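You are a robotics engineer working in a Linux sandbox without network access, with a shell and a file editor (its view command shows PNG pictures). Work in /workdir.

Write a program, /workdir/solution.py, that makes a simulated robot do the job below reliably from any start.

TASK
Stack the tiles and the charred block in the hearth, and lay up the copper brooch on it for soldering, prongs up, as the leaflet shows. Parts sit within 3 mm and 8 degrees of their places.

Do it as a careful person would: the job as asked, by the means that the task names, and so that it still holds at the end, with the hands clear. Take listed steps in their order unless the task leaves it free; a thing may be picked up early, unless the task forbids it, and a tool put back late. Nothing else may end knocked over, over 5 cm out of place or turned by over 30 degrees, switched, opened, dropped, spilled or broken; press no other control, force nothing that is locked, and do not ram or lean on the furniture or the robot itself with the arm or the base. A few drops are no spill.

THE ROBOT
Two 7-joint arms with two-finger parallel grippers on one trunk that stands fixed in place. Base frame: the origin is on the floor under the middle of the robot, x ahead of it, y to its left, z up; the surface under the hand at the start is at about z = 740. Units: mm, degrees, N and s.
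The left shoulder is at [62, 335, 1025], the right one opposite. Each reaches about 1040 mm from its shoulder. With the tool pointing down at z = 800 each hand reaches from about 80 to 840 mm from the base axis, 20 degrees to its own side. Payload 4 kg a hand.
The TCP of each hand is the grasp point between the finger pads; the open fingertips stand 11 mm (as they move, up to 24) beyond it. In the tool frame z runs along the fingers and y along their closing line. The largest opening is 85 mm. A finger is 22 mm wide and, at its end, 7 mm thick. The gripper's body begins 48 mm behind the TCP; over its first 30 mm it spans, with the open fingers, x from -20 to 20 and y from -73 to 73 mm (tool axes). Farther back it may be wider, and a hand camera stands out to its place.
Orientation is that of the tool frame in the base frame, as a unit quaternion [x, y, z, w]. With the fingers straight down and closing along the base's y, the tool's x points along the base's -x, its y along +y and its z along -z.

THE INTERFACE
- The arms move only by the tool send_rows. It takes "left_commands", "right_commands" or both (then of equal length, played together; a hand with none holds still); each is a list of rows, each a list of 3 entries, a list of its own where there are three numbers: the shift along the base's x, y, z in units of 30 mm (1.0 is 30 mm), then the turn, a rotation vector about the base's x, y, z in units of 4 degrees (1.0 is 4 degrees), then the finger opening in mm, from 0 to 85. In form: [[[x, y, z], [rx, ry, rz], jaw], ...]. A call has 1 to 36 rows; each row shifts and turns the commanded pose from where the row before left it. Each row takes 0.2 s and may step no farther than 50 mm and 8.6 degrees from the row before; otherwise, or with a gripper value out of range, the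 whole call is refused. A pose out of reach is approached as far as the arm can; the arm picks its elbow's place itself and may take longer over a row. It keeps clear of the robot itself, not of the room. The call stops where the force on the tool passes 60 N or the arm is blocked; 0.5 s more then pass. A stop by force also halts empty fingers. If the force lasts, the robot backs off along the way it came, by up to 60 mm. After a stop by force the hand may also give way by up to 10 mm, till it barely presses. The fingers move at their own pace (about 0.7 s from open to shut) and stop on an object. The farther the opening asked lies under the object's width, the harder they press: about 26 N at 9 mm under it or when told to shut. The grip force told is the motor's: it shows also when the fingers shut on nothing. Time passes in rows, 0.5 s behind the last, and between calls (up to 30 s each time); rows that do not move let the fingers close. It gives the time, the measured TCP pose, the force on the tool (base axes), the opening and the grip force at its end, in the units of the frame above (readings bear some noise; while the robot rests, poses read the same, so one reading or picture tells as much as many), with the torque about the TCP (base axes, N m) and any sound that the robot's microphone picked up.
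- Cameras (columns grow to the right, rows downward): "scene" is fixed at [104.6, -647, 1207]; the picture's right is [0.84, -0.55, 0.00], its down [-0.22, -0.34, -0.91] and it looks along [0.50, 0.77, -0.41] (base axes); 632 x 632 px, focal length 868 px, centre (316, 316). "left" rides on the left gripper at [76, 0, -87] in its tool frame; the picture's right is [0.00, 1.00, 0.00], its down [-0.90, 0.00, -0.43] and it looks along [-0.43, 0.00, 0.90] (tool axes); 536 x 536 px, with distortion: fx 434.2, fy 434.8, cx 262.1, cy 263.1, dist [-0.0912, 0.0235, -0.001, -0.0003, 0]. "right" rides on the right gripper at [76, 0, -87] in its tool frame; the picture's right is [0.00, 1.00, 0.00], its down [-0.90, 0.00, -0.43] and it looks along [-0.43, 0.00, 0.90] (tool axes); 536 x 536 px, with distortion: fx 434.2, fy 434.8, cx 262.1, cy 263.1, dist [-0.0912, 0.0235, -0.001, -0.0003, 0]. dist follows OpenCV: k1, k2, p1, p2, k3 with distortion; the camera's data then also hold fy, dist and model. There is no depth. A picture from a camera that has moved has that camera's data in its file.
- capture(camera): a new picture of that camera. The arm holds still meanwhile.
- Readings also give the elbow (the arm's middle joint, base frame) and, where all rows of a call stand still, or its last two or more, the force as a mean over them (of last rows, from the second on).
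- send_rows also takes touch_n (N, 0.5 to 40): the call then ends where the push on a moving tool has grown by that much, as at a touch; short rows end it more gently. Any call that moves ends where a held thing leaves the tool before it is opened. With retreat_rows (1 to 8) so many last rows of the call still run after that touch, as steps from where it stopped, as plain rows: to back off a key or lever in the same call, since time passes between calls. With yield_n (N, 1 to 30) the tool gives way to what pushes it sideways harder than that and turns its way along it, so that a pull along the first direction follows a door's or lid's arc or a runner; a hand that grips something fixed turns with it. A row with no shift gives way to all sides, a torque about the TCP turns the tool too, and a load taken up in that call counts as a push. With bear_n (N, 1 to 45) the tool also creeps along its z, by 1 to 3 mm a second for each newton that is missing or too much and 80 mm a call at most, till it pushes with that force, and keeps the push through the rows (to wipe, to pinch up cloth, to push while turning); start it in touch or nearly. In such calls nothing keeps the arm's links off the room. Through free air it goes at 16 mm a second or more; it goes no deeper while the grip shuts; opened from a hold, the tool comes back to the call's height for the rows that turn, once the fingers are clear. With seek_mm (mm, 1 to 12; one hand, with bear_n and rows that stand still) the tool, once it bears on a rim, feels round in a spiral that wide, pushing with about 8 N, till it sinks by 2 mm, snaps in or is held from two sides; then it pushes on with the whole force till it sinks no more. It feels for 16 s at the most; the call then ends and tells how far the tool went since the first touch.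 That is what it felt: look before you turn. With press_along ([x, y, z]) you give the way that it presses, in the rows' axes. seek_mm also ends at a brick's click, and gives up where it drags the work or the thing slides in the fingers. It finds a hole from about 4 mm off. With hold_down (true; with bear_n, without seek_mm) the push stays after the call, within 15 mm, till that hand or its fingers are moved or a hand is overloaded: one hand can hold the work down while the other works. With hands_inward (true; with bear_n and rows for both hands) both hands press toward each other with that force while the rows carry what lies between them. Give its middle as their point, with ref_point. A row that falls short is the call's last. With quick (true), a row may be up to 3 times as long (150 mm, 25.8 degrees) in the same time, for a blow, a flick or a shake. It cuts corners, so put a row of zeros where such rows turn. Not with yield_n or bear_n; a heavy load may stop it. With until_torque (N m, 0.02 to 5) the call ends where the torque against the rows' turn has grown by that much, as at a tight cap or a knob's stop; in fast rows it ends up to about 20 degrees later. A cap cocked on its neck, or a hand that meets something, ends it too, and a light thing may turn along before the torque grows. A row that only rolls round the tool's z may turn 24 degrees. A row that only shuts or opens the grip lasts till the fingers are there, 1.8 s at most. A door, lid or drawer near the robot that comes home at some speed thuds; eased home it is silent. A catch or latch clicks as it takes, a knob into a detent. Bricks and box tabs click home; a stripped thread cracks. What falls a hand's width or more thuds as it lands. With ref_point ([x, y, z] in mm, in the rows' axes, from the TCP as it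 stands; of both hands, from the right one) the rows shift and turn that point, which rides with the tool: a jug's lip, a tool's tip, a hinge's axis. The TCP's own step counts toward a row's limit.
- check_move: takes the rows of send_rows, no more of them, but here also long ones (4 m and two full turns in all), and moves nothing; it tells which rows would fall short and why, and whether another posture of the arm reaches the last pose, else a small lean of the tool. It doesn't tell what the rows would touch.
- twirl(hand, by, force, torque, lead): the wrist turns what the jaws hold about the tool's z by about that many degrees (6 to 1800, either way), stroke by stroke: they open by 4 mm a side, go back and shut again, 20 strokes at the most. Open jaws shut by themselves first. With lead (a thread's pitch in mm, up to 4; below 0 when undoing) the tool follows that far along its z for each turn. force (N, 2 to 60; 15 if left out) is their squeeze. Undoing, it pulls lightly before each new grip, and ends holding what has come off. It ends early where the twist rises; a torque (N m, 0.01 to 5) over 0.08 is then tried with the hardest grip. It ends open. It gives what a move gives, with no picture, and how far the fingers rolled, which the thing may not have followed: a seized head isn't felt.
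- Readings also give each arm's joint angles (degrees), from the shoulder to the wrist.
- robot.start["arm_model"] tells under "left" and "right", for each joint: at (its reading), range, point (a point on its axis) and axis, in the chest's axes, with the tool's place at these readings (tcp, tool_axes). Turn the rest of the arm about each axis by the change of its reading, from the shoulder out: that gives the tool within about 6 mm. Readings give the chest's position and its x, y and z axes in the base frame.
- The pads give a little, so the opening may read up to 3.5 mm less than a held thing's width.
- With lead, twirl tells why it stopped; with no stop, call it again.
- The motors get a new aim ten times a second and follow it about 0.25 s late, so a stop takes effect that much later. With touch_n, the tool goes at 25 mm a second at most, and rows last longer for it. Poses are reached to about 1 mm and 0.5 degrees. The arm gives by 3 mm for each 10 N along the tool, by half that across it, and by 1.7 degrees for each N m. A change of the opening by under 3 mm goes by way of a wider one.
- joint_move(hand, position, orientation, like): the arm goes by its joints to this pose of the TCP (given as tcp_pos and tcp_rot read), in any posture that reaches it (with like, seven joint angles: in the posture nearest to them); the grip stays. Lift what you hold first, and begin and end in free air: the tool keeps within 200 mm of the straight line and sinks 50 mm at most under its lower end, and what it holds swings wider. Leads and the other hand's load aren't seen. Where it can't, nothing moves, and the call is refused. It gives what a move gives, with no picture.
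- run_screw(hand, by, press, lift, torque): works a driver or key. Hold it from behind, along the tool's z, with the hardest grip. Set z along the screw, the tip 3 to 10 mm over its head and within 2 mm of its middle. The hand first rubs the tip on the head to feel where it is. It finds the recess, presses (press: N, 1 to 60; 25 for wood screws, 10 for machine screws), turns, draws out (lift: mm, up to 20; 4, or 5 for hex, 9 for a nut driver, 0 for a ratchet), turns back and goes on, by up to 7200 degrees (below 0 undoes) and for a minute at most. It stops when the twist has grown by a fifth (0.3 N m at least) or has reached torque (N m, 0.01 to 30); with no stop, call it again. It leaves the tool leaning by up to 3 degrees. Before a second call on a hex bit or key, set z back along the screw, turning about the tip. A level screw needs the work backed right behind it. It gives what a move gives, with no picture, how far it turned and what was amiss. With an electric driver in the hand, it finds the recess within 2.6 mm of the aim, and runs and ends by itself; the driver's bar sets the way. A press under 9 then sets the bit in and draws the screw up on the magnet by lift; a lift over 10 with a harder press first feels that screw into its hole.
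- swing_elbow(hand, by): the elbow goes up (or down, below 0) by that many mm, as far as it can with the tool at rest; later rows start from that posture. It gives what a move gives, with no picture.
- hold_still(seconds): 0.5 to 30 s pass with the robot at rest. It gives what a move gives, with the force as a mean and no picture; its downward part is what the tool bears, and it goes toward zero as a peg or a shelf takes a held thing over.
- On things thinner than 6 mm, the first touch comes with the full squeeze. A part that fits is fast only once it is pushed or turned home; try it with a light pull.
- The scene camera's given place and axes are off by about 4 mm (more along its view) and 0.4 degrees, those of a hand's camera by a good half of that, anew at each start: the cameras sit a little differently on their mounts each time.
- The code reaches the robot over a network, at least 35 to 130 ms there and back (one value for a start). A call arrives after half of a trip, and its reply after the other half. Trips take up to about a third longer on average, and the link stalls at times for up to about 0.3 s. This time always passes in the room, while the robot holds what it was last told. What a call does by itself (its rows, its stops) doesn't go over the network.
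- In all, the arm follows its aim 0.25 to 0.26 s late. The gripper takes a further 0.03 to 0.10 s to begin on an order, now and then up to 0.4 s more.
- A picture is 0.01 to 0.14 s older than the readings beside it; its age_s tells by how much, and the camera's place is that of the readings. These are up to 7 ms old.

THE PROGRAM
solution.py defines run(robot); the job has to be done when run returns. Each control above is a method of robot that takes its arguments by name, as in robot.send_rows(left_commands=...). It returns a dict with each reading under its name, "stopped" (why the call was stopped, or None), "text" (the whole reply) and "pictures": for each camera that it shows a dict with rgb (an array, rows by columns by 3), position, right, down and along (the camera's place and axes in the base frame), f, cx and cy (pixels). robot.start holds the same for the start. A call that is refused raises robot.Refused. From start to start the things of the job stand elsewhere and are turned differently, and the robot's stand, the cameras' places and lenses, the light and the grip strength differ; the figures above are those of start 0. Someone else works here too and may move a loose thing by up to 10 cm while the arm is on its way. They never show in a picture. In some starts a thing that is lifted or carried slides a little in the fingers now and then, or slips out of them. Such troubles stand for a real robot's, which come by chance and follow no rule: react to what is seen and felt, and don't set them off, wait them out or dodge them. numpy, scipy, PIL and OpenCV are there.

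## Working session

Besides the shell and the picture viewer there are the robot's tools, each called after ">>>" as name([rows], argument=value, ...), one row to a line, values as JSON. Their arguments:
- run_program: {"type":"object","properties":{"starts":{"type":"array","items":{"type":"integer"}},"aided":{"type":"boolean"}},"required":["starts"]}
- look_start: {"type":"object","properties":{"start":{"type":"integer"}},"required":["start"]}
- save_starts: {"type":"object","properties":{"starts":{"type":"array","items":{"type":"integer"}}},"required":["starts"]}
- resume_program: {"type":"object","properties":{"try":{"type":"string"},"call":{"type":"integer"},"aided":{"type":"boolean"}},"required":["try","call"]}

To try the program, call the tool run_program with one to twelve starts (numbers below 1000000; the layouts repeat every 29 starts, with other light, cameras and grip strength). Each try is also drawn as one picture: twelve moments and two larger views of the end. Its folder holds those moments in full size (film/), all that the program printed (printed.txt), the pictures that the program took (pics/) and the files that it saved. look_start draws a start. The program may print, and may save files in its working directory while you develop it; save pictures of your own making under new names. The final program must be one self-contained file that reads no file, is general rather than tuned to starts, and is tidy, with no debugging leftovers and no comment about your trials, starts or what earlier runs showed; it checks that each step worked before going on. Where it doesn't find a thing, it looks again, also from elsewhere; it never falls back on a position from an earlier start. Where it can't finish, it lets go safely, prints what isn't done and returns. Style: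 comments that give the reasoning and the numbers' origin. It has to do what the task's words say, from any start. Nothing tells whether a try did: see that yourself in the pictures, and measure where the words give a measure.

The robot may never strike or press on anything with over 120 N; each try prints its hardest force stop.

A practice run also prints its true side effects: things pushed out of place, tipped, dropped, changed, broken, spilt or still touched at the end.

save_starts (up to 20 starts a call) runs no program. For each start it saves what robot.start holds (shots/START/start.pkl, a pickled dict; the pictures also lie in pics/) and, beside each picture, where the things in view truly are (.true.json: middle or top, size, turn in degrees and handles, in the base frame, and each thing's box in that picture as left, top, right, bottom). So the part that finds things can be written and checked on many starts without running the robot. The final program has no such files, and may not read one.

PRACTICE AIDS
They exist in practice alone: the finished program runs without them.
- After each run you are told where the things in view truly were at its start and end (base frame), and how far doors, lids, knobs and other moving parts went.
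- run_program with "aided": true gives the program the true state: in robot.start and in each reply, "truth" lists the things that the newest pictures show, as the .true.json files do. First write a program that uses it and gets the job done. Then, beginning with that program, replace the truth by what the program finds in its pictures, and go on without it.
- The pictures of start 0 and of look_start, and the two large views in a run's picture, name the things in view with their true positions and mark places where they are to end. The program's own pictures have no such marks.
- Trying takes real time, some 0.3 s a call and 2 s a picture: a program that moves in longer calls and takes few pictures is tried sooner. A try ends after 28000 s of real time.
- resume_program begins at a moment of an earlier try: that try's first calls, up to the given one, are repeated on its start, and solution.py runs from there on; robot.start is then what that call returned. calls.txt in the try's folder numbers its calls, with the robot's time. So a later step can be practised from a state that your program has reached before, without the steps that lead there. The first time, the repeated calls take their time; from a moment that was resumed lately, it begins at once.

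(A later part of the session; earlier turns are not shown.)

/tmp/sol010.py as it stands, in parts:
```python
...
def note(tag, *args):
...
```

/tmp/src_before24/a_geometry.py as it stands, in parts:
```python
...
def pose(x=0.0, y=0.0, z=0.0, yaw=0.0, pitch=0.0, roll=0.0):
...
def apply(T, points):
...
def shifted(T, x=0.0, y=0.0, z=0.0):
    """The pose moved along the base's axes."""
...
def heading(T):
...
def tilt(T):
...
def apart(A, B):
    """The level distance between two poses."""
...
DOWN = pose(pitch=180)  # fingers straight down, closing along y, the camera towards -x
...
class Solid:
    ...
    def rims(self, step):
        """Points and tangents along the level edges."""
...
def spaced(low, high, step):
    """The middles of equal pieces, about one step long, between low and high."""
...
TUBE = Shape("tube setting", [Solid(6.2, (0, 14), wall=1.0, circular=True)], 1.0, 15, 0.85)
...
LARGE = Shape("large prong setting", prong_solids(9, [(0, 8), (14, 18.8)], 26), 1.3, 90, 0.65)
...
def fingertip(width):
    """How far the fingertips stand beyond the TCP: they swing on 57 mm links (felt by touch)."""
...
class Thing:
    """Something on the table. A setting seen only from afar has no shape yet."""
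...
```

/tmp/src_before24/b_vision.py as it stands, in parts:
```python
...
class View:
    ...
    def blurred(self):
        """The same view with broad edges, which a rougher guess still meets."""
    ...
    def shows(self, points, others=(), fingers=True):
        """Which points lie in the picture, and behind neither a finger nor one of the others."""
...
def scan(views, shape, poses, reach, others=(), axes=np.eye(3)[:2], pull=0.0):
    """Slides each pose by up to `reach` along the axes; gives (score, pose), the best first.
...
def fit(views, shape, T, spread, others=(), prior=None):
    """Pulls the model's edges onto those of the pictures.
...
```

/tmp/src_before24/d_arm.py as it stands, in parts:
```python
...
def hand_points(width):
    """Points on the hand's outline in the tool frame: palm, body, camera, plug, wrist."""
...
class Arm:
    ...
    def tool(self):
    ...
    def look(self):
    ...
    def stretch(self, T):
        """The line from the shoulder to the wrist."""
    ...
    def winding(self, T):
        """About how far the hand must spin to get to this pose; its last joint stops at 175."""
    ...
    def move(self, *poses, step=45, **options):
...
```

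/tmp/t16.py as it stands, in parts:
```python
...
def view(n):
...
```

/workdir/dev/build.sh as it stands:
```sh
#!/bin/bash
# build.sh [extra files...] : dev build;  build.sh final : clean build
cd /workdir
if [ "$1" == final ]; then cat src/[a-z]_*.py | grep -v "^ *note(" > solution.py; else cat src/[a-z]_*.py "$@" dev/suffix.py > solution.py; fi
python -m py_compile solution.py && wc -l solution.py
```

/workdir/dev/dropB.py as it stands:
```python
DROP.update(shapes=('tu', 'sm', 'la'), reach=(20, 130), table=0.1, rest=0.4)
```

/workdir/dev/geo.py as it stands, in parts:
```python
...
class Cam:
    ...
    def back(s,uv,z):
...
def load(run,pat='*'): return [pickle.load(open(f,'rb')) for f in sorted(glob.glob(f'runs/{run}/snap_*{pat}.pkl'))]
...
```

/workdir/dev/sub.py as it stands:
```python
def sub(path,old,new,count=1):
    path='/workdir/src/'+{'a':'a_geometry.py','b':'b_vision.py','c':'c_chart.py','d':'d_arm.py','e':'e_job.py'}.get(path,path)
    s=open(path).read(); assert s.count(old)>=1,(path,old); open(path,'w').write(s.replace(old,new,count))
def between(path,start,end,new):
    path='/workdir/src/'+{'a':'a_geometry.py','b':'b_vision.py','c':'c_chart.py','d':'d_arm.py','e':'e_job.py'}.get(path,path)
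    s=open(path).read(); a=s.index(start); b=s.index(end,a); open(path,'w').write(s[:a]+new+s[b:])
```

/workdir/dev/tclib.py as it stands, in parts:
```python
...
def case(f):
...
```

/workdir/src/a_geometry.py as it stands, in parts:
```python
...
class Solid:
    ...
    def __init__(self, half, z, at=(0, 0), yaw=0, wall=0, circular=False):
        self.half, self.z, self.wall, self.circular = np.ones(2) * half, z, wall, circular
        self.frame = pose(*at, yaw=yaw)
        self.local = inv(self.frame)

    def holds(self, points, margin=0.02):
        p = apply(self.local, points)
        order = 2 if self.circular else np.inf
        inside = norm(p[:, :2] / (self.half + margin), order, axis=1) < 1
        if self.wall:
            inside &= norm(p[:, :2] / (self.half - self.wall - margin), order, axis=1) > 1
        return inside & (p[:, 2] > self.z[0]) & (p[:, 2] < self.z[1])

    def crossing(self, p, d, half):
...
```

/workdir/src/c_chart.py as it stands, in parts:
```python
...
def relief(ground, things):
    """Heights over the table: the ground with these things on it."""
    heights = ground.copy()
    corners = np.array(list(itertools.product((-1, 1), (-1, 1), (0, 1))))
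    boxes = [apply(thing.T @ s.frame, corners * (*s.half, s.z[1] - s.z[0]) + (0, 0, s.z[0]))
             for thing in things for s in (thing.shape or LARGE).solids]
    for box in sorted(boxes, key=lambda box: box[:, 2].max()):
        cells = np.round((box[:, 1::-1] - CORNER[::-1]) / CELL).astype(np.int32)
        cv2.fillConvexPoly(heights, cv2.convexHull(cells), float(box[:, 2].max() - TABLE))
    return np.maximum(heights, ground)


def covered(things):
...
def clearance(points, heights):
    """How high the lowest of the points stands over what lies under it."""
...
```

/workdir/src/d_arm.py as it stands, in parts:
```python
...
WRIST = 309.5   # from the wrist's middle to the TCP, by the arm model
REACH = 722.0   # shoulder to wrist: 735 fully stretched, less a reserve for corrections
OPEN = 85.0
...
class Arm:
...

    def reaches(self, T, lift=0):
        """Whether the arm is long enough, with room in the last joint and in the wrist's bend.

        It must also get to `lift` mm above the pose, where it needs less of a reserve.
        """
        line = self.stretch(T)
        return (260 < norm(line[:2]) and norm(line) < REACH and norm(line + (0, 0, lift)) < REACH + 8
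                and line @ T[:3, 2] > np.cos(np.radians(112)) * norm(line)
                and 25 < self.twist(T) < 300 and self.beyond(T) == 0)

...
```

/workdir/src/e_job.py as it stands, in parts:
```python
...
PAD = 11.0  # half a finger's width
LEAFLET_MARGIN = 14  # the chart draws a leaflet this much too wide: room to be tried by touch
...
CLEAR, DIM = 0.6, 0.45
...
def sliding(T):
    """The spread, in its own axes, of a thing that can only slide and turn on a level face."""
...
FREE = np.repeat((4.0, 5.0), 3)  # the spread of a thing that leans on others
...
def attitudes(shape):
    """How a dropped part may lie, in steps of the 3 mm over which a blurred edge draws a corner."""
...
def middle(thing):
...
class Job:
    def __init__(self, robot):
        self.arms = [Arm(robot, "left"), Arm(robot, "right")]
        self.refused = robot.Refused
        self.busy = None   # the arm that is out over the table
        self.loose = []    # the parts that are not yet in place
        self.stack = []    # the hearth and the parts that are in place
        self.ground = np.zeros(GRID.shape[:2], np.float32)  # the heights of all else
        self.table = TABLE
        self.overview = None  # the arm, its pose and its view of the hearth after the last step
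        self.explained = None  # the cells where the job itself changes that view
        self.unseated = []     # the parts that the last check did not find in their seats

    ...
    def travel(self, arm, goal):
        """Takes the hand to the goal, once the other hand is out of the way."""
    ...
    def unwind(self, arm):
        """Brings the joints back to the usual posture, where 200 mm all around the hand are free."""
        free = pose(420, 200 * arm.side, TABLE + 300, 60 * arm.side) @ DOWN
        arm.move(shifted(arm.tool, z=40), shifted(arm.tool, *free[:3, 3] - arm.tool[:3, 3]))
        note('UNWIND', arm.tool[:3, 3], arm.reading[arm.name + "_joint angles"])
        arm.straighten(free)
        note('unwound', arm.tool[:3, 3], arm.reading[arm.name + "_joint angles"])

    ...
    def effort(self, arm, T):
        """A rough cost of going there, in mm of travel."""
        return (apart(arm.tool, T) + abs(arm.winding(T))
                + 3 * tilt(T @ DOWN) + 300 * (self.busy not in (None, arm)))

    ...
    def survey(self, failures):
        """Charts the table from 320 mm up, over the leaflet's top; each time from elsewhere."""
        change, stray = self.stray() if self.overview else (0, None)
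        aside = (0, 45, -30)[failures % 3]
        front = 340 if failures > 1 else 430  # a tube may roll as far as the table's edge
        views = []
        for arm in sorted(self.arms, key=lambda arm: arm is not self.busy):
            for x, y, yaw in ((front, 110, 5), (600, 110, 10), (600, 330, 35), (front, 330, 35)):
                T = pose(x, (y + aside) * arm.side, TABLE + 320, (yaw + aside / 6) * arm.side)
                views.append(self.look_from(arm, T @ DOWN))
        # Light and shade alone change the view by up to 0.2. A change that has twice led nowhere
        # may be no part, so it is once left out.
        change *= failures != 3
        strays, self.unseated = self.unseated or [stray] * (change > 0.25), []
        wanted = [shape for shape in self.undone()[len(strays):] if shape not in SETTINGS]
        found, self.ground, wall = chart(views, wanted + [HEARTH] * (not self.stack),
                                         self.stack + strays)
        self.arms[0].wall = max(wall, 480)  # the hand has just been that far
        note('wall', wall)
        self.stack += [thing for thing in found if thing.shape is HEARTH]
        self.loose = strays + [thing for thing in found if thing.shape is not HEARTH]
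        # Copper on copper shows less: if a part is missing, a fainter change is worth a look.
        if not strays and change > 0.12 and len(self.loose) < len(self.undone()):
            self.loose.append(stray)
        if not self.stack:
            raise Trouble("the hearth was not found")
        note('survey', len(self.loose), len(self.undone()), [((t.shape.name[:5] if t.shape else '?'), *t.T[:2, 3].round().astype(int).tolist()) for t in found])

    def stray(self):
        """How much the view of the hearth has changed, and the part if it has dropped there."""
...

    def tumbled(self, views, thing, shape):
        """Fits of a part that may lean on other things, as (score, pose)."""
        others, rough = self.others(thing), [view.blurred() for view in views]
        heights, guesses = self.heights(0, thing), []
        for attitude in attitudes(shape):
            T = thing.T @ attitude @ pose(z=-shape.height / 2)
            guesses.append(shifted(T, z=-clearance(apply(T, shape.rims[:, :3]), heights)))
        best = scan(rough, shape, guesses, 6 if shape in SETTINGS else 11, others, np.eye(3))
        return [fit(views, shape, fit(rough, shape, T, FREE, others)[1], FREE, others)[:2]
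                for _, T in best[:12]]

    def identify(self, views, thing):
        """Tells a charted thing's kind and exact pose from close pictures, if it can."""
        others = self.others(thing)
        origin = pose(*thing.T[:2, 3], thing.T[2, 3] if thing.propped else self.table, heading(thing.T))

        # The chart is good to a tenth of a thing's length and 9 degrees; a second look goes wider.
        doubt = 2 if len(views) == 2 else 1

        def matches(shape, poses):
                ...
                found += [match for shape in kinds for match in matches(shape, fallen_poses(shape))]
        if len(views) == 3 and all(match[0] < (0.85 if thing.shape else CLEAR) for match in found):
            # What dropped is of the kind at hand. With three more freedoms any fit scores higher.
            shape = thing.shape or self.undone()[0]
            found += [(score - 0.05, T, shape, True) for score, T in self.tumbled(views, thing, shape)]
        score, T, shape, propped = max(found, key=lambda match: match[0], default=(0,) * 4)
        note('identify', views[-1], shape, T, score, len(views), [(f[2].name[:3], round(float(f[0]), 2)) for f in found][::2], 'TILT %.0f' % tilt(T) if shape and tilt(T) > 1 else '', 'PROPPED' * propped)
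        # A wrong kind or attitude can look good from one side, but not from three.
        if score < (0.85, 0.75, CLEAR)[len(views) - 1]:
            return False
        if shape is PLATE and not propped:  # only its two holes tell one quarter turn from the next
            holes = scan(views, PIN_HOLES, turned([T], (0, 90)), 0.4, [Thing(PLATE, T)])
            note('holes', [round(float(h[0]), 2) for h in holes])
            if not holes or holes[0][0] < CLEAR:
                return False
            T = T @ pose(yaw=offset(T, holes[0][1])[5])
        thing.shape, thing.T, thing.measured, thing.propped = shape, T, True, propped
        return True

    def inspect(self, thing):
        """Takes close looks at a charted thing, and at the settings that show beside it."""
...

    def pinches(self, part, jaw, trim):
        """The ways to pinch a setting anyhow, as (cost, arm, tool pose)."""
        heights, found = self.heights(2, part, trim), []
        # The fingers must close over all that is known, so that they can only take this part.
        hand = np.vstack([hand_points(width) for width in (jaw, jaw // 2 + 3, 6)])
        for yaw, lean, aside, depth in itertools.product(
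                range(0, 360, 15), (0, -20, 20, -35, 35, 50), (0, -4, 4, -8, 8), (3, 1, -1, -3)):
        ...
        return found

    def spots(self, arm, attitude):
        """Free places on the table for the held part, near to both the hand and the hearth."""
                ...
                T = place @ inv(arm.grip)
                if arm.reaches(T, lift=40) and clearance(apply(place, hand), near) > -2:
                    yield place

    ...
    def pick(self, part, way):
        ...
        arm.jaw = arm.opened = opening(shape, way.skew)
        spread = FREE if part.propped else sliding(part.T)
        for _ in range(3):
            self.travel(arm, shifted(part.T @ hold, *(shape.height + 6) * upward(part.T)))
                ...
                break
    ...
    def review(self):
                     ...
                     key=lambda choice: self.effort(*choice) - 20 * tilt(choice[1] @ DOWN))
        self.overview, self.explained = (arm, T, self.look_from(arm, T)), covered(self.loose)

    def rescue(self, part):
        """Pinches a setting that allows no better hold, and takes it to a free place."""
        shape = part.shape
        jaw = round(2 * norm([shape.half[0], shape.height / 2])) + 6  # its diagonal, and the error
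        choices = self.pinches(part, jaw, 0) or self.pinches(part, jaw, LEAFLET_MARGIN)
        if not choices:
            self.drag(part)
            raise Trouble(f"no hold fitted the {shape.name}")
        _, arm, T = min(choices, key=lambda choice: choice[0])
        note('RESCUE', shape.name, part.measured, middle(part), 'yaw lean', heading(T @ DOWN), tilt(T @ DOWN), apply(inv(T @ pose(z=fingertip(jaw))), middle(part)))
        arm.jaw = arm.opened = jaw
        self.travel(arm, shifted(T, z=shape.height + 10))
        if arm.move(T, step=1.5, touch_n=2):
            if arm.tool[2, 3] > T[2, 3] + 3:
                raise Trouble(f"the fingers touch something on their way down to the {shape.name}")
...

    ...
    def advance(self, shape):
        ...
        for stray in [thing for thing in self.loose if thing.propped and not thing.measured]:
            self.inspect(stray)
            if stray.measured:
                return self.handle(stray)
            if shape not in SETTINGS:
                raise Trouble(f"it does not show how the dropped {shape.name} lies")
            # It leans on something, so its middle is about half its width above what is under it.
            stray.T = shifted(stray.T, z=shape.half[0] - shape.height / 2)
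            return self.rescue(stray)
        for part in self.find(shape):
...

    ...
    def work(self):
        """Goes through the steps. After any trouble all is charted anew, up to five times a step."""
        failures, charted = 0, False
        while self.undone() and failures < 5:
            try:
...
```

```bash
cd /workdir && python - <<'EOF'
exec(open('dev/sub.py').read())
sub('a','''        self.local = inv(self.frame)

''','''        self.local = inv(self.frame)

    def shell(self, step):
        """Points on the outline at each level: a box's corners, a dozen round a cylinder."""
        a = spaced(0, 2 * np.pi, np.pi / (6 if self.circular else 2))
        xy = np.c_[np.cos(a), np.sin(a)] * self.half * (1 if self.circular else np.sqrt(2))
        levels = np.linspace(*self.z, 2 + int((self.z[1] - self.z[0]) / step))
        return apply(self.frame, np.array([(*point, z) for point in xy for z in levels]))

''')
between('c','''    corners = np.array(list(itertools.product((-1, 1), (-1, 1), (0, 1))))''','''    for box in sorted''','''    boxes = [apply(thing.T, solid.shell(np.inf))
             for thing in things for solid in (thing.shape or LARGE).solids]
''')
sub('d','''REACH = 722.0 ''','''UPPER_ARM, FOREARM = 420.8, 314.4  # likewise
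REACH = 722.0 ''')
sub('d','''    def reaches(self, T, lift=0):''','''    def bend(self, T):
        """How far the wrist bends forward with the elbow up. On a way through 0 it may flip."""
        line = self.stretch(T)
        level, length = norm(line[:2]), norm(line)
        drop = (FOREARM ** 2 + length ** 2 - UPPER_ARM ** 2) / (2 * FOREARM * length)
        return np.degrees(np.arctan2(-T[2, 2], T[:2, 2] @ line[:2] / level)
                          + np.arctan2(line[2], level) - np.arccos(np.clip(drop, -1, 1)))

    def reaches(self, T, lift=0):''')
sub('e','''        return (apart(arm.tool, T) + abs(arm.winding(T))
''','''        return (apart(arm.tool, T) + abs(arm.winding(T)) + 40 * max(0, 20 - arm.bend(T))
''')
sub('e','''                if arm.reaches(T, lift=40) and clearance(apply(place, hand), near) > -2:
''','''                if (arm.reaches(T, lift=40) and arm.bend(T) > 10
                        and clearance(apply(place, hand), near) > -2):
''')
sub('e','''        arm.move(shifted(arm.tool, z=40), shifted(arm.tool, *free[:3, 3] - arm.tool[:3, 3]))
''','''        # With its last joint at the stop the arm does not follow, so the hand first spins back.
        last = arm.reading[arm.name + "_joint angles"][6]
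        eased = shifted(arm.tool, z=40) @ pose(yaw=last - np.clip(last, -120, 120))
        arm.move(shifted(eased, z=-20), eased, shifted(eased, *free[:3, 3] - eased[:3, 3]))
''')
between('e','    def tumbled(self','    def identify(self','''    def tumbled(self, views, thing, shape):
        """Fits of a part that may lean on other things, as (score, pose)."""
        others, rough = self.others(thing), [view.blurred() for view in views]
        heights, wide = self.heights(0, thing), self.heights(3, thing)
        outline, guesses = shape.rims[:, :3], []
        for attitude in attitudes(shape):
            T = thing.T @ attitude @ pose(z=-shape.height / 2)
            guesses.append(shifted(T, z=-clearance(apply(T, outline), heights)))
        # Among so many edges some agree by chance; but a real part is neither buried nor afloat.
        best = [T for _, T in scan(rough, shape, guesses, 10, others, np.eye(3))
                if clearance(middle(Thing(shape, T))[None], heights) > -3
                and clearance(apply(T, outline), wide) < 3]
        return [fit(views, shape, fit(rough, shape, T, FREE, others)[1], FREE, others)[:2]
                for T in best[:24]]

''')
sub('e','''        if score < (0.85, 0.75, CLEAR)[len(views) - 1]:
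            return False
''','''        if score < (0.85, 0.75, CLEAR)[len(views) - 1]:
            if thing.propped and score > 0.4:  # still a better guess than the changed patch
                thing.T = T
            return False
''')
between('e','    def pinches(self','    def spots(self','''    def pinches(self, part, trim):
        """The ways to pinch a setting anyhow, as (cost, arm, tool pose, opening)."""
        heights, found = self.heights(2, part, trim), []
        body = apply(part.T, np.vstack([solid.shell(1) for solid in part.shape.solids]))
        for yaw, lean in itertools.product(range(0, 360, 15), (0, -20, 20, -35, 35, 50)):
            frame = pose(*middle(part), yaw, lean) @ DOWN
            x, y, z = apply(inv(frame), body).T
            jaw = round(np.ptp(y)) + (6 if part.measured else 10)
            # The fingers must close over all that is known, so that they can only take this part.
            hand = np.vstack([hand_points(width) for width in (jaw, jaw // 2 + 3, 6)])
            for aside, depth in itertools.product((0, -4, 4, -8, 8, -11, 11), (3, 1, -1, -3)):
                T = frame @ pose(aside, 0, depth - fingertip(jaw))
                beyond = np.maximum(abs(x - aside) - PAD, z - depth)  # the pads' edges
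                if beyond.min() > -2 or clearance(apply(T, hand), heights) < 1.5:
                    continue
                # Where the part widens toward the pads' edges, they ride up on it. Across two
                # faces it is held more steadily than across two corners.
                wedge = np.ptp(y[beyond < 1.5]) - np.ptp(y[beyond < -1.5])
                cost = 8 * abs(lean) + 12 * abs(aside) - 70 * depth + 40 * jaw + 150 * wedge
                found += [(cost + 0.2 * self.effort(arm, T), arm, T, jaw) for arm in self.arms
                          if wedge < 3 and arm.reaches(T, lift=35)]
        return found

''')
sub('e','''        jaw = round(2 * norm([shape.half[0], shape.height / 2])) + 6  # its diagonal, and the error
        choices = self.pinches(part, jaw, 0) or self.pinches(part, jaw, LEAFLET_MARGIN)
''','''        choices = self.pinches(part, 0) or self.pinches(part, LEAFLET_MARGIN)
''')
sub('e','''        _, arm, T = min(choices, key=lambda choice: choice[0])
        note('RESCUE', shape.name, part.measured, middle(part), 'yaw lean', heading(T @ DOWN), tilt(T @ DOWN), apply(inv(T @ pose(z=fingertip(jaw))), middle(part)))
        arm.jaw = arm.opened = jaw
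        self.travel(arm, shifted(T, z=shape.height + 10))
        if arm.move(T, step=1.5, touch_n=2):
''','''        _, arm, T, jaw = min(choices, key=lambda choice: choice[0])
        note('RESCUE', shape.name, part.measured, middle(part), 'yaw lean', round(heading(T @ DOWN)), round(tilt(T @ DOWN)), 'jaw', jaw, apply(inv(T @ pose(z=fingertip(jaw))), middle(part)))
        arm.jaw, arm.opened = jaw, jaw + 4
        self.travel(arm, shifted(T, z=shape.height + 10))
        arm.look()  # this corrects the tool's reading
        if arm.move(shifted(T, z=shape.height), T, step=1.5, touch_n=2):
''')
sub('e','''        spread = FREE if part.propped else sliding(part.T)
        for _ in range(3):''','''        # Three views have fixed a leaning part better than one more can along its line of sight.
        spread = FREE / 3 if part.propped else sliding(part.T)
        for _ in range(3):''')
sub('e','''            self.inspect(stray)
            if stray.measured:
''','''            self.inspect(stray)
            self.blanks = 0 if stray.measured else self.blanks + 1
            if stray.measured:
''')
sub('e','''            # It leans on something, so its middle is about half its width above what is under it.
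            stray.T = shifted(stray.T, z=shape.half[0] - shape.height / 2)
''','')
sub('e','''        # Light and shade alone change the view by up to 0.2. A change that has twice led nowhere
        # may be no part, so it is once left out.
        change *= failures != 3
        strays, self.unseated = self.unseated or [stray] * (change > 0.25), []
''','''        # Light and shade alone change the view by up to 0.2, and by more where no part shows.
        strays = self.unseated or [stray] * (change > 0.25 and self.blanks < 2)
        self.unseated = []
''')
sub('e','''        self.unseated = []     # the''','''        self.blanks = 0        # how often in a row no part showed where it had changed
        self.unseated = []     # the''')
sub('e','''covered(self.loose)

''','''covered(self.loose)
        self.blanks = 0

''')
sub('e','up to five times a step','up to 8 times a step')
sub('e','failures < 5','failures < 8')
EOF
cat > /tmp/t28.py <<'EOF'
exec(open('/workdir/dev/tclib.py').read())
P={}
for k in (0,1): P.update(pickle.load(open(f'/tmp/t27_{k}.pkl','rb')))
for f in sorted(P):
    job,thing,views,c=case(f); thing.T=P[f]; thing.measured=True; t=time.process_time()
    if thing.shape is TUBE and '47_256' in f: thing.T=pose(567.1,94.5,750.45,133.58,90)@pose(z=-7)
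    ch=job.pinches(thing,0)
    if ch:
        cost,arm,T,jaw=min(ch,key=lambda c:c[0]); s=f'cost {cost:.0f} jaw {jaw} lean {tilt(T@DOWN):.0f} {apply(inv(T @ pose(z=fingertip(jaw))), middle(thing)).round()}'
    print(os.path.basename(f)[:-4],thing.shape.name[:5],'tilt %.0f'%tilt(thing.T),len(ch),s if ch else 'NONE','%.0fs'%(time.process_time()-t))
EOF
timeout 550 python /tmp/t28.py
```

```text
023_start36_273 tube  tilt 84 350 cost 585 jaw 18 lean 0 [-4.  0. -3.] 1s
023_start36_459 tube  tilt 7 1641 cost 673 jaw 19 lean 0 [ 4.  0. -3.] 1s
023_start36_603 small tilt 175 371 cost 941 jaw 21 lean 0 [-0.  0.  1.] 1s
023_start36_746 small tilt 167 3483 cost 705 jaw 21 lean 0 [ 0.  0. -3.] 1s
023_start36_938 small tilt 90 532 cost 907 jaw 20 lean 0 [0. 0. 1.] 1s
023_start42_209 tube  tilt 9 65 cost 706 jaw 19 lean 0 [-4.  0. -3.] 1s
023_start42_291 tube  tilt 13 0 NONE 1s
023_start42_328 tube  tilt 90 213 cost 673 jaw 20 lean 0 [ 0.  0. -3.] 1s
023_start42_460 tube  tilt 91 765 cost 612 jaw 19 lean 0 [ 0.  0. -3.] 1s
023_start47_287 tube  tilt 86 1841 cost 612 jaw 19 lean 0 [ 0. -0. -3.] 1s
023_start47_408 tube  tilt 1 244 cost 587 jaw 18 lean 0 [-4.  0. -3.] 1s
024_start31_352 tube  tilt 5 1225 cost 617 jaw 18 lean 0 [-4.  0. -3.] 1s
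024_start31_513 tube  tilt 27 247 cost 992 jaw 20 lean 0 [0. 0. 1.] 1s
024_start31_601 tube  tilt 22 288 cost 780 jaw 19 lean 0 [-4. -0. -1.] 1s
024_start31_739 small tilt 87 1155 cost 668 jaw 20 lean 0 [ 0.  0. -3.] 1s
024_start31_903 small tilt 23 110 cost 1188 jaw 23 lean 0 [ 8. -0. -1.] 1s
024_start31_976 large tilt 35 317 cost 1480 jaw 32 lean 0 [-4.  0.  1.] 1s
024_start36_381 tube  tilt 2 2881 cost 556 jaw 18 lean 0 [-0.  0. -3.] 1s
024_start36_482 tube  tilt 42 247 cost 1048 jaw 19 lean 0 [0. 0. 3.] 1s
024_start36_581 small tilt 0 162 cost 841 jaw 23 lean 0 [-4.  0. -3.] 1s
024_start36_692 small tilt 84 52 cost 1418 jaw 27 lean 0 [-8.  0.  1.] 1s
024_start36_866 small tilt 14 36 cost 1128 jaw 21 lean 0 [ 0. -0.  3.] 1s
024_start36_940 large tilt 28 670 cost 1141 jaw 25 lean 0 [-11.   0.  -1.] 1s
024_start42_401 tube  tilt 16 696 cost 667 jaw 18 lean 0 [ 8.  0. -3.] 1s
024_start42_552 small tilt 176 1301 cost 669 jaw 20 lean 0 [ 0.  0. -3.] 1s
024_start42_730 small tilt 110 296 cost 867 jaw 22 lean 0 [ 4. -0. -3.] 1s
024_start42_772 small tilt 105 54 cost 1161 jaw 26 lean 0 [ 0.  0. -1.] 1s
024_start42_967 small tilt 89 73 cost 1266 jaw 27 lean 0 [4. 0. 1.] 1s
024_start47_256 tube  tilt 90 3 cost 1277 jaw 22 lean 0 [-11.   0.   1.] 1s
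024_start47_304 tube  tilt 84 0 NONE 1s
024_start47_375 tube  tilt 90 36 cost 849 jaw 21 lean 0 [-11.   0.  -3.] 1s
024_start47_610 tube  tilt 91 366 cost 652 jaw 18 lean 0 [-8.  0. -3.] 1s
024_start47_706 tube  tilt 0 2838 cost 543 jaw 18 lean 0 [ 0. -0. -3.] 1s
024_start47_793 small tilt 96 0 NONE 1s
024_start47_835 small tilt 93 4 cost 2001 jaw 28 lean 50 [-11.   0.   1.] 1s
```

```bash
cd /workdir && cat dev/sim.py | head -70; cat dev/mc.py
```

```text
exec(open('/workdir/dev/lib.py').read())
QUIET=True
SH={s.name:s for s in(TILE,BLOCK,PLATE,TUBE,SMALL,LARGE)}
class Fake:
    class Refused(Exception): pass
    start=shot(0)
def ground(w):
    hx,hy=w['h']; x,y=GRID[...,0],GRID[...,1]
    lo,hi=w['span']; 
    if hi-lo<400: lo,hi=(hi-420,hi) if lo-hy>-150 else (lo,lo+420)
    leaf=((x>w['foot'])&(y>lo)&(y<hi))|((x>hx+178)&(y<hy-485))
    h=1.6*CELL*np.cumsum(grown(leaf,4),axis=0)
    for jy in(365,-360): h=np.maximum(h,55*(np.hypot(x-hx-300,y-hy-jy)<36))
    h=np.maximum(h,12*((x>hx-115)&(x<hx+150)&(y<hy-385)&(y>hy-540)))
    h=np.maximum(h,55*((x>hx-130)&(x<hx+120)&(y<hy-560)))
    for n,T in w['things']:
        if T[0,3]<hx+150: h[(np.hypot(x-T[0,3],y-T[1,3])<35)&(h<20)]=0
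    return h.astype(np.float32)
class Sim(Job):
    def __init__(s,w):
        Job.__init__(s,Fake()); s.w=w; s.log=[]; s.worst=0; s.high=0
        s.ground=ground(w); s.arms[0].wall=w['h'][1]+578
        s.stack=[Thing(HEARTH,pose(*w['h'],740,90),True)]; s.loose=[Thing(SH[n],T.copy(),True) for n,T in w['things']]
        for a in s.arms:
            a.reading=dict(a.reading); a.move=lambda *p,a=a,**k:s.mv(a,p)
    def mv(s,a,poses):
        for T in poses: s.worst=max(s.worst,norm(a.stretch(T))); s.high=max(s.high,T[2,3]-740 if a.held else 0)
        T=poses[-1]; a.reading[a.name+'_tcp_pos']=T[:3,3]; a.reading[a.name+'_joint angles']=[0]*6+[175-a.twist(T)]; a.reading[a.name+'_tcp_rot']=Rotation.from_matrix(T[:3,:3]).as_quat(); a.reading[a.name+'_width']=max(a.jaw,FITTINGS[a.held.shape].width if a.held else 0)
    def pick(s,part,way):
        a=way.arm
        s.viewpoints(middle(part),160 if part.shape in SETTINGS+(PLATE,) else 230)
        part.T=part.T@pose(yaw=way.turn); hold=pose(yaw=way.skew)@way.hold; a.jaw=a.opened=opening(part.shape,way.skew)
        s.travel(a,shifted(part.T@hold,z=part.shape.height+6)); a.held=part; a.jaw=FITTINGS[part.shape].width-9; a.move(part.T@hold); a.grip=inv(hold); s.way=way; s.lean=tilt(a.tool@DOWN)
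    def seat(s,a,seat):
        part=a.held; f=FITTINGS[part.shape]; T=s.placed(f.parent)[0].T@seat
        s.travel(a,shifted(T,z=f.rim+24)@inv(a.grip)); part.T=T; a.held=None; s.loose.remove(part); s.stack.append(part)
        s.log.append(part.shape.name[:2]+a.name[0].upper()+('%.0f'%s.lean if s.lean>1 else ''))
    def set_down(s,a,attitude=np.eye(4),**k):
        part=a.held; part.T=a.tool@a.grip; place=s.spot(a,attitude,**k); s.travel(a,shifted(place,z=38)@inv(a.grip)); part.T=pose(*place[:2,3],740,heading(place)); a.held=None
        s.log.append('(%s%s%.0f%s)'%(part.shape.name[:2],a.name[0].upper(),s.lean,'s%d'%s.way.skew if s.way.skew else ''))
    def go(s):
        try:
            for _ in range(40):
                if not s.undone(): return 'ok'
                s.advance(s.undone()[0])
            return 'LOOP'
        except Trouble as t: return 'FAIL '+str(t)
worlds=pickle.load(open('/workdir/dev/worlds.pkl','rb'))
if __name__=='__main__':
    for i in map(int,sys.argv[1:]):
        t=time.time(); s=Sim(worlds[i]); r=s.go(); print(i,r,' '.join(s.log),'| %.0f %.0f %.0fs'%(s.worst,s.high,time.time()-t),flush=True)
# mc.py kind n : how often is there a way to get at a part dropped near its seat
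exec(open('/workdir/dev/sim.py').read().split("if __name__")[0])
from scipy.optimize import minimize
rng=np.random.default_rng(int(sys.argv[3]) if len(sys.argv)>3 else 1)
def built(i,k):
    s=Sim(worlds[i])
    for shape in STEPS[:k]:
        f=FITTINGS[shape]; parent=s.placed(f.parent)[0]
        seats=[q for q in f.seats if all(apart(parent.T@q,t.T)>10 for t in s.placed(shape))]
        part=next(t for t in s.loose if t.shape is shape); s.loose.remove(part); part.T=parent.T@seats[rng.integers(len(seats))]; s.stack.append(part)
    return s
def dense(shape):
    p=shape.rims[:,:3]
    if shape in(TILE,BLOCK): p=np.vstack([p,[(x,y,0) for x in spaced(-shape.half[0],shape.half[0],2) for y in spaced(-shape.half[1],shape.half[1],2)]])
    if shape is PLATE: p=np.vstack([p,[(x,y,0) for x in spaced(-26,26,2) for y in spaced(-26,26,2) if np.hypot(x,y)<26]])
    return p
def case(kind):
    i=int(rng.integers(29)); k={'tile':rng.integers(2),'block':2,'plate':3,'set':rng.integers(4,13)}[kind]
    s=built(i,k); shape=STEPS[k]; f=FITTINGS[shape]; parent=s.placed(f.parent)[0]
    seats=[q for q in f.seats if all(apart(parent.T@q,t.T)>10 for t in s.placed(shape))]; seat=parent.T@seats[rng.integers(len(seats))]
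    part=next(t for t in s.loose if t.shape is shape); h=s.heights(0,part); pts=dense(shape)
    for _ in range(200):
        sig=rng.choice([6,15,35]); xy=seat[:2,3]+rng.normal(0,sig,2); best=None
        if shape in SETTINGS:
            base=pose(yaw=rng.uniform(0,360),pitch=rng.choice([0,90,90,90,180]))@pose(yaw=90*rng.integers(4)); span=np.arange(-30,31,10)
            xy=seat[:2,3]+rng.normal(0,25,2)
        else: base=pose(yaw=heading(seat)+rng.normal(0,sig/2)); span=np.arange(-30,31,2.5)
        for p,r in itertools.product(span,span):
            T=pose(*xy,800,0,p,r)@base@pose(z=-shape.height/2); T=shifted(T,z=-clearance(apply(T,pts),h)+0.3); z=apply(T,np.array([0,0,shape.height/2]))[2]+1e-3*np.hypot(p,r)
            if best is None or z<best[0]: best=z,T,max(abs(p),abs(r))
        if best[2]<29: break
    part.T=best[1]; part.propped=True
    return s,part,i,seat
def way(s,part):
    if tilt(part.T)<5 and s.route(part): return 'route'
    if fallen(part) and s.rightings(part): return 'right'
    if not fallen(part) and s.ferries(part): return 'ferry'
    if part.shape in SETTINGS:
        class Found(Exception): pass
        def travel(*a): raise Found
        s.travel=travel
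        try: s.rescue(part)
        except Found: return 'pinch'
    return 'NONE'
if __name__=='__main__':
    out=collections.Counter(); t=time.time()
    for n in range(int(sys.argv[2])):
        s,part,i,seat=case(sys.argv[1]); w=way(s,part); out[w]+=1
        if w=='NONE': print(i,part.shape.name[:5],'hearth',s.stack[0].T[:2,3],'at',(middle(part)-s.stack[0].T[:3,3]).round(),'yaw %.0f tilt %.0f'%(heading(part.T),tilt(part.T)),flush=True)
    print(sys.argv[1],dict(out),round(time.time()-t))
```

```bash
cd /workdir && sed -i "s/^        except Found: return 'pinch'/        except Found: return 'pinch' if s.pinches(part,0) else 'drag'\n        except Trouble: pass/; s/    if tilt(part.T)<5 and s.route(part): return 'route'//" dev/mc.py && (OMP_NUM_THREADS=1 timeout 550 python dev/sim.py $(seq 0 28) > /tmp/sim.txt & OMP_NUM_THREADS=1 timeout 550 python dev/mc.py set 80 3; wait); cut -c1-130 /tmp/sim.txt
```

```text
27 tube  hearth [660.  21.] at [42. -0. 15.] yaw 177 tilt 180
set {'pinch': 42, 'ferry': 24, 'right': 13, 'NONE': 1} 85
0 ok tiL tiL blL baL tuL tuL tuL5 tuR5 smR smR smR10 smR15 laR5 | 719 113 2s
1 ok (tiL40s20) tiL tiL (blL25s20) blL baL tuL tuR15 tuL tuL5 smL15 smL smL15 smR15 laR15 | 726 114 2s
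2 ok tiL tiL blL baL tuL5 tuL10 tuL tuR10 smR5 smR5 smL (smR0) smL laL10 | 724 114 2s
3 ok tiL tiL blL baR tuR tuR tuR5 tuL smL smL5 smL smR20 laR | 725 112 1s
4 ok tiL tiL blL baL tuL tuL tuR tuR10 smL smL smL smR laR | 725 112 1s
5 ok tiL tiL blL baR15 (tuR20) tuR15 tuR tuR (tuR0) tuL smL smL smR smR5 laR | 722 112 2s
6 ok tiL tiL blL baR tuL tuL tuL tuL smL5 smL smL smR5 laR | 724 112 1s
7 ok tiL tiL blL baR tuR5 tuR tuR tuR smL smL smR smR laR | 723 112 1s
8 ok tiL tiL blL baR15 tuL10 tuL tuL tuR5 smR5 smL smL smL laL | 726 112 1s
9 ok tiL tiL blL baR tuR5 tuR tuR tuR smR smR smR smR laR | 720 112 1s
10 ok tiL tiL blL baR tuR10 tuR tuR tuR smR smL smR smR laR5 | 719 113 1s
11 ok tiL tiL blL baR tuR tuR tuR tuR smR smR smR smR10 laR10 | 725 114 1s
12 ok tiL tiL blL baR tuR tuR tuR tuR smR10 smR smR smR laR | 720 112 1s
13 ok tiL tiL blL baL tuL5 tuL5 tuL tuL smL smL5 smL5 smL10 laL5 | 726 113 1s
14 ok tiL tiL blL baR tuR tuR15 tuR tuL smR smR smL smR5 laR | 726 112 2s
15 ok tiL tiL blL baL tuL tuL tuL10 tuR5 smR5 smR smR10 smR15 laR5 | 722 113 2s
16 ok tiL tiL blL baR tuR tuR5 tuR tuR smR smR smR smR10 laL5 | 724 113 1s
17 ok tiL tiL blL baR tuR tuR tuR10 tuL smL smL smR smR20 laR | 718 112 1s
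18 ok tiL tiL blL (baR30) baR15 tuR5 tuR5 tuL tuL smL smL smL smR5 laR10 | 725 143 2s
19 ok (tiL30s10) tiL10 tiL blL baR tuR tuR tuR tuR smR smR smR smR laR | 725 112 2s
20 ok tiL tiL blL baR tuR tuR tuR5 tuR smL smL10 smL smR laR | 724 112 1s
21 ok tiL tiL blL baR tuL tuL tuL tuR10 smR smR smR5 smR15 laR | 725 112 1s
22 ok tiL tiL blL baR tuR tuR tuR5 (tuR5) tuL5 smL smL smL smR20 laR | 726 112 2s
23 ok tiL tiL blL baR tuR tuR tuR tuR smL smL smL10 smL laL | 724 112 1s
24 ok tiL tiL blL baL tuL tuR tuR tuR smL smL10 smL smR laR | 724 112 2s
25 ok tiL tiL blL baR tuR10 tuR tuR tuR smR smR smR smR laR | 723 112 2s
26 ok tiL tiL blL baR5 tuL tuL tuL tuL smL smR5 smR smR laR | 724 112 2s
27 ok tiL tiL blL baR tuR5 tuR tuR tuL smL smL15 smL smL laR | 719 112 1s
28 ok tiL tiL blL baR tuR tuR tuR10 (tuR0) tuL15 smL20 smL smL smL laR10 | 724 114 2s
```

```bash
cd /workdir && dev/build.sh dev/note.py dev/drop.py dev/dropB.py
```

```text
1755 solution.py
```

>>> run_program(starts=[42,47,34,57])

```text
start 42: the program ran to its end; ended at 1782 s after 1020 calls; force stops 0; side effects: none; picture: runs/025_start42/film.png
truly, at the start (base frame, mm): clay hearth tile middle [590.0, 395.0, 747.0], turned 160.0 degrees; clay hearth tile middle [773.0, 336.0, 747.0], turned -21.0 degrees; pinned charred block middle [761.0, 499.0, 755.0], turned -36.0 degrees; brooch back plate middle [500.0, 169.0, 745.0], turned -180.0 degrees; round tube setting middle [770.0, 104.0, 747.0], turned -63.0 degrees; small prong setting middle [799.0, 248.0, 749.0], turned 162.0 degrees; round tube setting middle [413.0, 23.0, 747.0], turned 129.0 degrees; small prong setting middle [697.0, 321.0, 749.0], turned -34.0 degrees; round tube setting middle [593.0, 38.0,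 747.0], turned -95.0 degrees; small prong setting middle [691.0, -26.0, 749.0], turned -68.0 degrees; round tube setting middle [733.0, 46.0, 747.0], turned 176.0 degrees; small prong setting middle [671.0, -106.0, 749.0], turned 66.0 degrees; large prong setting middle [623.0, -137.0, 753.0], turned 3.0 degrees; link plate middle [570.0, -245.0, 744.0], turned -96.0 degrees; link plate middle [655.0, -236.0, 744.0], turned -85.0 degrees; long pendant plate middle [612.0, -334.0, 745.0], turned -86.0 degrees
truly, at the end (base frame, mm): clay hearth tile middle [660.0, 137.0, 751.0], turned -90.0 degrees; clay hearth tile middle [660.0, 202.0, 751.0], turned -90.0 degrees; pinned charred block middle [661.0, 169.0, 774.0], turned -90.0 degrees; brooch back plate middle [662.0, 169.0, 788.0], turned 89.0 degrees; round tube setting middle [633.0, 157.0, 792.0], turned -89.0 degrees; small prong setting middle [690.0, 157.0, 793.0], turned 64.0 degrees; round tube setting middle [691.0, 180.0, 792.0], turned -119.0 degrees; small prong setting middle [634.0, 181.0, 793.0], turned -114.0 degrees; round tube setting middle [650.0, 198.0, 792.0], turned -116.0 degrees; small prong setting middle [649.0, 141.0, 793.0], turned -113.0 degrees; round tube setting middle [673.0, 140.0, 792.0], turned -99.0 degrees; small prong setting middle [674.0, 197.0, 793.0], turned 66.0 degrees; large prong setting middle [662.0, 169.0, 798.0], turned -1.0 degrees; brooch leaflet middle [937.0, 170.0, 873.0], turned -90.0 degrees; long pendant plate middle [612.0, -334.0, 745.0], turned -86.0 degrees; link plate middle [570.0, -245.0, 744.0], turned -96.0 degrees
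Looking again, since test drop.
Looking again, since test drop.
Looking again, since no hold fitted the tube setting.
Looking again, since test drop.
Looking again, since test drop.
Looking again, since test drop.
Looking again, since test drop.
Looking again, since test drop.
Looking again, since test drop.
Looking again, since test drop.
calls 1020 pictures 321 cpu 365

start 47: the program ran to its end; ended at 1855 s after 1080 calls; force stops 0; side effects: none; picture: runs/025_start47/film.png
truly, at the start (base frame, mm): clay hearth tile middle [599.0, 560.0, 747.0], turned -5.0 degrees; clay hearth tile middle [443.0, 268.0, 747.0], turned 35.0 degrees; pinned charred block middle [661.0, 378.0, 755.0], turned 49.0 degrees; brooch back plate middle [875.0, -66.0, 745.0], turned 174.0 degrees; round tube setting middle [665.0, -22.0, 747.0], turned 70.0 degrees; small prong setting middle [501.0, 44.0, 749.0], turned -66.0 degrees; round tube setting middle [547.0, -10.0, 747.0], turned -119.0 degrees; small prong setting middle [738.0, -201.0, 749.0], turned -30.0 degrees; round tube setting middle [439.0, -201.0, 747.0], turned -54.0 degrees; small prong setting middle [737.0, 88.0, 749.0], turned 39.0 degrees; round tube setting middle [384.0, -86.0, 747.0], turned 7.0 degrees; small prong setting middle [589.0, -80.0, 749.0], turned -63.0 degrees; large prong setting middle [628.0, -70.0, 753.0], turned -132.0 degrees; link plate middle [520.0, -245.0, 744.0], turned -96.0 degrees; link plate middle [605.0, -236.0, 744.0], turned -85.0 degrees; long pendant plate middle [562.0, -334.0, 745.0], turned -86.0 degrees
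truly, at the end (base frame, mm): clay hearth tile middle [611.0, 137.0, 751.0], turned 90.0 degrees; clay hearth tile middle [610.0, 203.0, 751.0], turned 90.0 degrees; pinned charred block middle [610.0, 170.0, 774.0], turned 90.0 degrees; brooch back plate middle [609.0, 170.0, 788.0], turned -90.0 degrees; round tube setting middle [598.0, 199.0, 792.0], turned -100.0 degrees; small prong setting middle [597.0, 141.0, 793.0], turned 157.0 degrees; round tube setting middle [621.0, 141.0, 792.0], turned -123.0 degrees; small prong setting middle [621.0, 198.0, 793.0], turned 157.0 degrees; round tube setting middle [637.0, 181.0, 792.0], turned -58.0 degrees; small prong setting middle [638.0, 158.0, 793.0], turned -23.0 degrees; round tube setting middle [581.0, 158.0, 792.0], turned 170.0 degrees; small prong setting middle [581.0, 182.0, 793.0], turned -114.0 degrees; large prong setting middle [609.0, 170.0, 798.0], turned -90.0 degrees; brooch leaflet middle [874.0, 223.0, 873.0], turned -93.0 degrees; link plate middle [605.0, -236.0, 744.0], turned -85.0 degrees; link plate middle [520.0, -245.0, 744.0], turned -96.0 degrees
Looking again, since test drop.
Looking again, since test drop.
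Looking again, since test drop.
Looking again, since test drop.
Looking again, since the tube setting is no longer where it was.
Looking again, since test drop.
Looking again, since the small prong setting does not show between the fingers.
Looking again, since the small prong setting does not show between the fingers.
Looking again, since test drop.
Looking again, since test drop.
Looking again, since test drop.
Looking again, since test drop.
calls 1080 pictures 357 cpu 220

start 34: the program ran to its end; ended at 1893 s after 1011 calls; force stops 0; side effects: none; picture: runs/025_start34/film.png
truly, at the start (base frame, mm): clay hearth tile middle [653.0, 193.0, 747.0], turned -12.0 degrees; clay hearth tile middle [553.0, 280.0, 747.0], turned 29.0 degrees; pinned charred block middle [724.0, 346.0, 755.0], turned 128.0 degrees; brooch back plate middle [850.0, -291.0, 745.0], turned -161.0 degrees; round tube setting middle [802.0, 10.0, 747.0], turned -18.0 degrees; small prong setting middle [555.0, 126.0, 749.0], turned -136.0 degrees; round tube setting middle [577.0, -312.0, 747.0], turned 57.0 degrees; small prong setting middle [627.0, -169.0, 749.0], turned 73.0 degrees; round tube setting middle [513.0, -46.0, 747.0], turned -4.0 degrees; small prong setting middle [553.0, 25.0, 749.0], turned 115.0 degrees; round tube setting middle [460.0, -175.0, 747.0], turned -16.0 degrees; small prong setting middle [591.0, -273.0, 749.0], turned -129.0 degrees; large prong setting middle [658.0, -275.0, 753.0], turned -35.0 degrees; link plate middle [570.0, -395.0, 744.0], turned -96.0 degrees; link plate middle [655.0, -386.0, 744.0], turned -85.0 degrees; long pendant plate middle [612.0, -484.0, 745.0], turned -86.0 degrees
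truly, at the end (base frame, mm): clay hearth tile middle [660.0, 52.0, 751.0], turned -90.0 degrees; clay hearth tile middle [660.0, -13.0, 751.0], turned 91.0 degrees; pinned charred block middle [659.0, 19.0, 774.0], turned 90.0 degrees; brooch back plate middle [659.0, 20.0, 788.0], turned -92.0 degrees; round tube setting middle [670.0, -9.0, 792.0], turned -91.0 degrees; small prong setting middle [687.0, 6.0, 793.0], turned -116.0 degrees; round tube setting middle [688.0, 30.0, 792.0], turned 176.0 degrees; small prong setting middle [646.0, -9.0, 793.0], turned 64.0 degrees; round tube setting middle [630.0, 9.0, 792.0], turned -61.0 degrees; small prong setting middle [631.0, 33.0, 793.0], turned 65.0 degrees; round tube setting middle [649.0, 49.0, 792.0], turned 155.0 degrees; small prong setting middle [672.0, 48.0, 793.0], turned -26.0 degrees; large prong setting middle [659.0, 19.0, 798.0], turned 177.0 degrees; brooch leaflet middle [941.0, 21.0, 873.0], turned -88.0 degrees; link plate middle [655.0, -386.0, 744.0], turned -85.0 degrees; link plate middle [570.0, -395.0, 744.0], turned -96.0 degrees
Looking again, since test drop.
Looking again, since the fingers shut to 0.0 mm on the tube setting.
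Looking again, since test drop.
Looking again, since test drop.
Looking again, since test drop.
Looking again, since test drop.
Looking again, since test drop.
Looking again, since test drop.
Looking again, since test drop.
Looking again, since the fingers shut to 3.5 mm on the small prong setting.
Looking again, since the fingers shut to 3.6 mm on the small prong setting.
Looking again, since test drop.
calls 1011 pictures 330 cpu 438

start 57: the program ran to its end; ended at 1964 s after 1025 calls; force stops 0; side effects: none; picture: runs/025_start57/film.png
truly, at the start (base frame, mm): clay hearth tile middle [749.0, 188.0, 747.0], turned -60.0 degrees; clay hearth tile middle [480.0, 256.0, 747.0], turned 111.0 degrees; pinned charred block middle [712.0, 316.0, 755.0], turned 174.0 degrees; brooch back plate middle [655.0, -125.0, 745.0], turned -14.0 degrees; round tube setting middle [579.0, 105.0, 747.0], turned 125.0 degrees; small prong setting middle [805.0, -23.0, 749.0], turned -137.0 degrees; round tube setting middle [768.0, -316.0, 747.0], turned -139.0 degrees; small prong setting middle [605.0, 177.0, 749.0], turned 141.0 degrees; round tube setting middle [779.0, -99.0, 747.0], turned -36.0 degrees; small prong setting middle [493.0, -84.0, 749.0], turned -51.0 degrees; round tube setting middle [522.0, 1.0, 747.0], turned -20.0 degrees; small prong setting middle [561.0, -102.0, 749.0], turned 11.0 degrees; large prong setting middle [804.0, -178.0, 753.0], turned 172.0 degrees; link plate middle [570.0, -395.0, 744.0], turned -96.0 degrees; link plate middle [655.0, -386.0, 744.0], turned -85.0 degrees; long pendant plate middle [612.0, -484.0, 745.0], turned -86.0 degrees
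truly, at the end (base frame, mm): clay hearth tile middle [660.0, 53.0, 751.0], turned -90.0 degrees; clay hearth tile middle [660.0, -13.0, 751.0], turned 90.0 degrees; pinned charred block middle [660.0, 20.0, 774.0], turned 90.0 degrees; brooch back plate middle [660.0, 19.0, 788.0], turned 90.0 degrees; round tube setting middle [632.0, 8.0, 792.0], turned 120.0 degrees; small prong setting middle [648.0, -9.0, 793.0], turned -23.0 degrees; round tube setting middle [689.0, 31.0, 792.0], turned -17.0 degrees; small prong setting middle [689.0, 7.0, 793.0], turned -22.0 degrees; round tube setting middle [672.0, -9.0, 792.0], turned -154.0 degrees; small prong setting middle [672.0, 47.0, 793.0], turned 67.0 degrees; round tube setting middle [649.0, 48.0, 792.0], turned 4.0 degrees; small prong setting middle [632.0, 32.0, 793.0], turned -23.0 degrees; large prong setting middle [660.0, 19.0, 798.0], turned -1.0 degrees; brooch leaflet middle [942.0, 8.0, 873.0], turned -87.0 degrees; link plate middle [655.0, -386.0, 744.0], turned -85.0 degrees; link plate middle [570.0, -395.0, 744.0], turned -96.0 degrees
Looking again, since test drop.
Looking again, since test drop.
Looking again, since test drop.
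Looking again, since the fingers shut to 2.6 mm on the tube setting.
Looking again, since test drop.
Looking again, since test drop.
Looking again, since test drop.
Looking again, since test drop.
Looking again, since test drop.
Looking again, since test drop.
calls 1025 pictures 321 cpu 357
```

```bash
cd /workdir && wc -l src/*.py | tail -1 && for r in 025_start34 025_start57 025_start47 025_start42; do echo == $r; grep -B7 "TROUBLE \(the fingers\|the small\|the tube\|no hold\)" runs/$r/notes.txt | grep "identify\|RESCUE\|PICK\|closed\|TROUBLE\|remeasure\|DRAG" | sed -E "s/\[\('(tub|sma|lar).*\)\]//; s/ prong setting//; s/ setting//; s/  +/ /g" | cut -c1-130; grep -c "SHORT" runs/$r/notes.txt; done
```

```text
 1664 total
== 025_start34
241 identify tube [786.37 0.19 740.67 -0.32] s=0.99 1 
241 PICK tube left [786.37 0.19] 0 lean 15 0
244 remeasure tube [787.06 0.26 740.65 -0.31] s=0.94 [ 0.69 0.07 -0.03 -0. -0. 0. ]
246 closed 0.0 0.0 [0.9, -0.5, 4.7]
246 TROUBLE the fingers shut to 0.0 mm on the tube
785 identify small [664.44 38.67 798.19 -67.59] s=0.50 3 TILT 94 PROPPED
785 RESCUE small False [656.33 37.04 797.61] yaw lean 135 0 jaw 32 [-8. 0. 1.]
789 closed 3.5 [ 0.25 -4.24 -5.1 0.39 0.09 -0.1 ]
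789 TROUBLE the fingers shut to 3.5 mm on the small
826 identify small [648.59 48.37 791.91 141.08] s=0.38 3 TILT 33 PROPPED
826 RESCUE small False [647. 55. 798.9] yaw lean 90 0 jaw 22 [0. 0. 3.]
832 closed 3.6 [ 0.32 0.9 -1.9 0.04 -0.01 -0.18]
832 TROUBLE the fingers shut to 3.6 mm on the small
0
== 025_start57
426 identify tube [ 704.67 -113.28 740.91 105.32] s=1.02 1 
426 PICK tube left [ 704.67 -113.28] 0 lean 15 0
433 remeasure tube [ 704.7 -113.88 740.91 105.32] s=1.04 [-0.59 0.13 0. -0.01 0.02 -0. ]
435 closed 2.6 0.0 [-0.2, 0.7, 2.5]
435 TROUBLE the fingers shut to 2.6 mm on the tube
0
== 025_start47
419 TROUBLE test drop
455 identify tube [620.45 202.4 787.51 -68.01] s=0.83 3 TILT 30 PROPPED
455 PICK tube left [620.45 202.4 ] 330 lean 26 0
459 remeasure tube [ 620.98 202.09 787.32 -100.96] s=0.41 [ 0.25 0.58 0.1 0.62 -0.36 -0. ]
459 TROUBLE the tube is no longer where it was
568 identify small [701.84 167.71 746.36 95.36] s=1.07 1 TILT 90 
568 PICK small right [701.84 167.71] 180 lean 28 0
571 remeasure small [701.99 167.62 746.36 -86.42] s=0.98 [ 0. -0.09 -0.15 -0.89 -0. 0. ]
573 closed 12.1 17.5 [0.4, -0.2, -0.7]
574 remeasure small [702.02 166.55 746.36 -88.26] s=0.00 [ 0. 0. 0. -0. 0. -0.]
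574 TROUBLE the small does not show between the fingers
604 identify small [ 701.87 166.66 746.35 -123.21] s=1.00 1 TILT 90 
604 PICK small right [701.87 166.66] 180 lean 28 0
607 remeasure small [701.87 166.61 746.35 51.3 ] s=1.00 [-0. -0.05 0. -0.7 0. -0. ]
609 closed 12.2 18.9 [-0.1, 0.2, -1.2]
610 remeasure small [701.88 166.27 746.35 84.48] s=0.00 [ 0. 0. 0. -0. 0. -0.]
610 TROUBLE the small does not show between the fingers
0
== 025_start42
234 TROUBLE test drop
268 identify tube [701.97 96.93 744.63 90. ] s=0.90 3 PROPPED
268 DRAG [702. 96.94 751.63] left [708.12 98.19 758.59] 180.0 0.0 [ 17.32 -10. 0. ]
276 TROUBLE no hold fitted the tube
0
```

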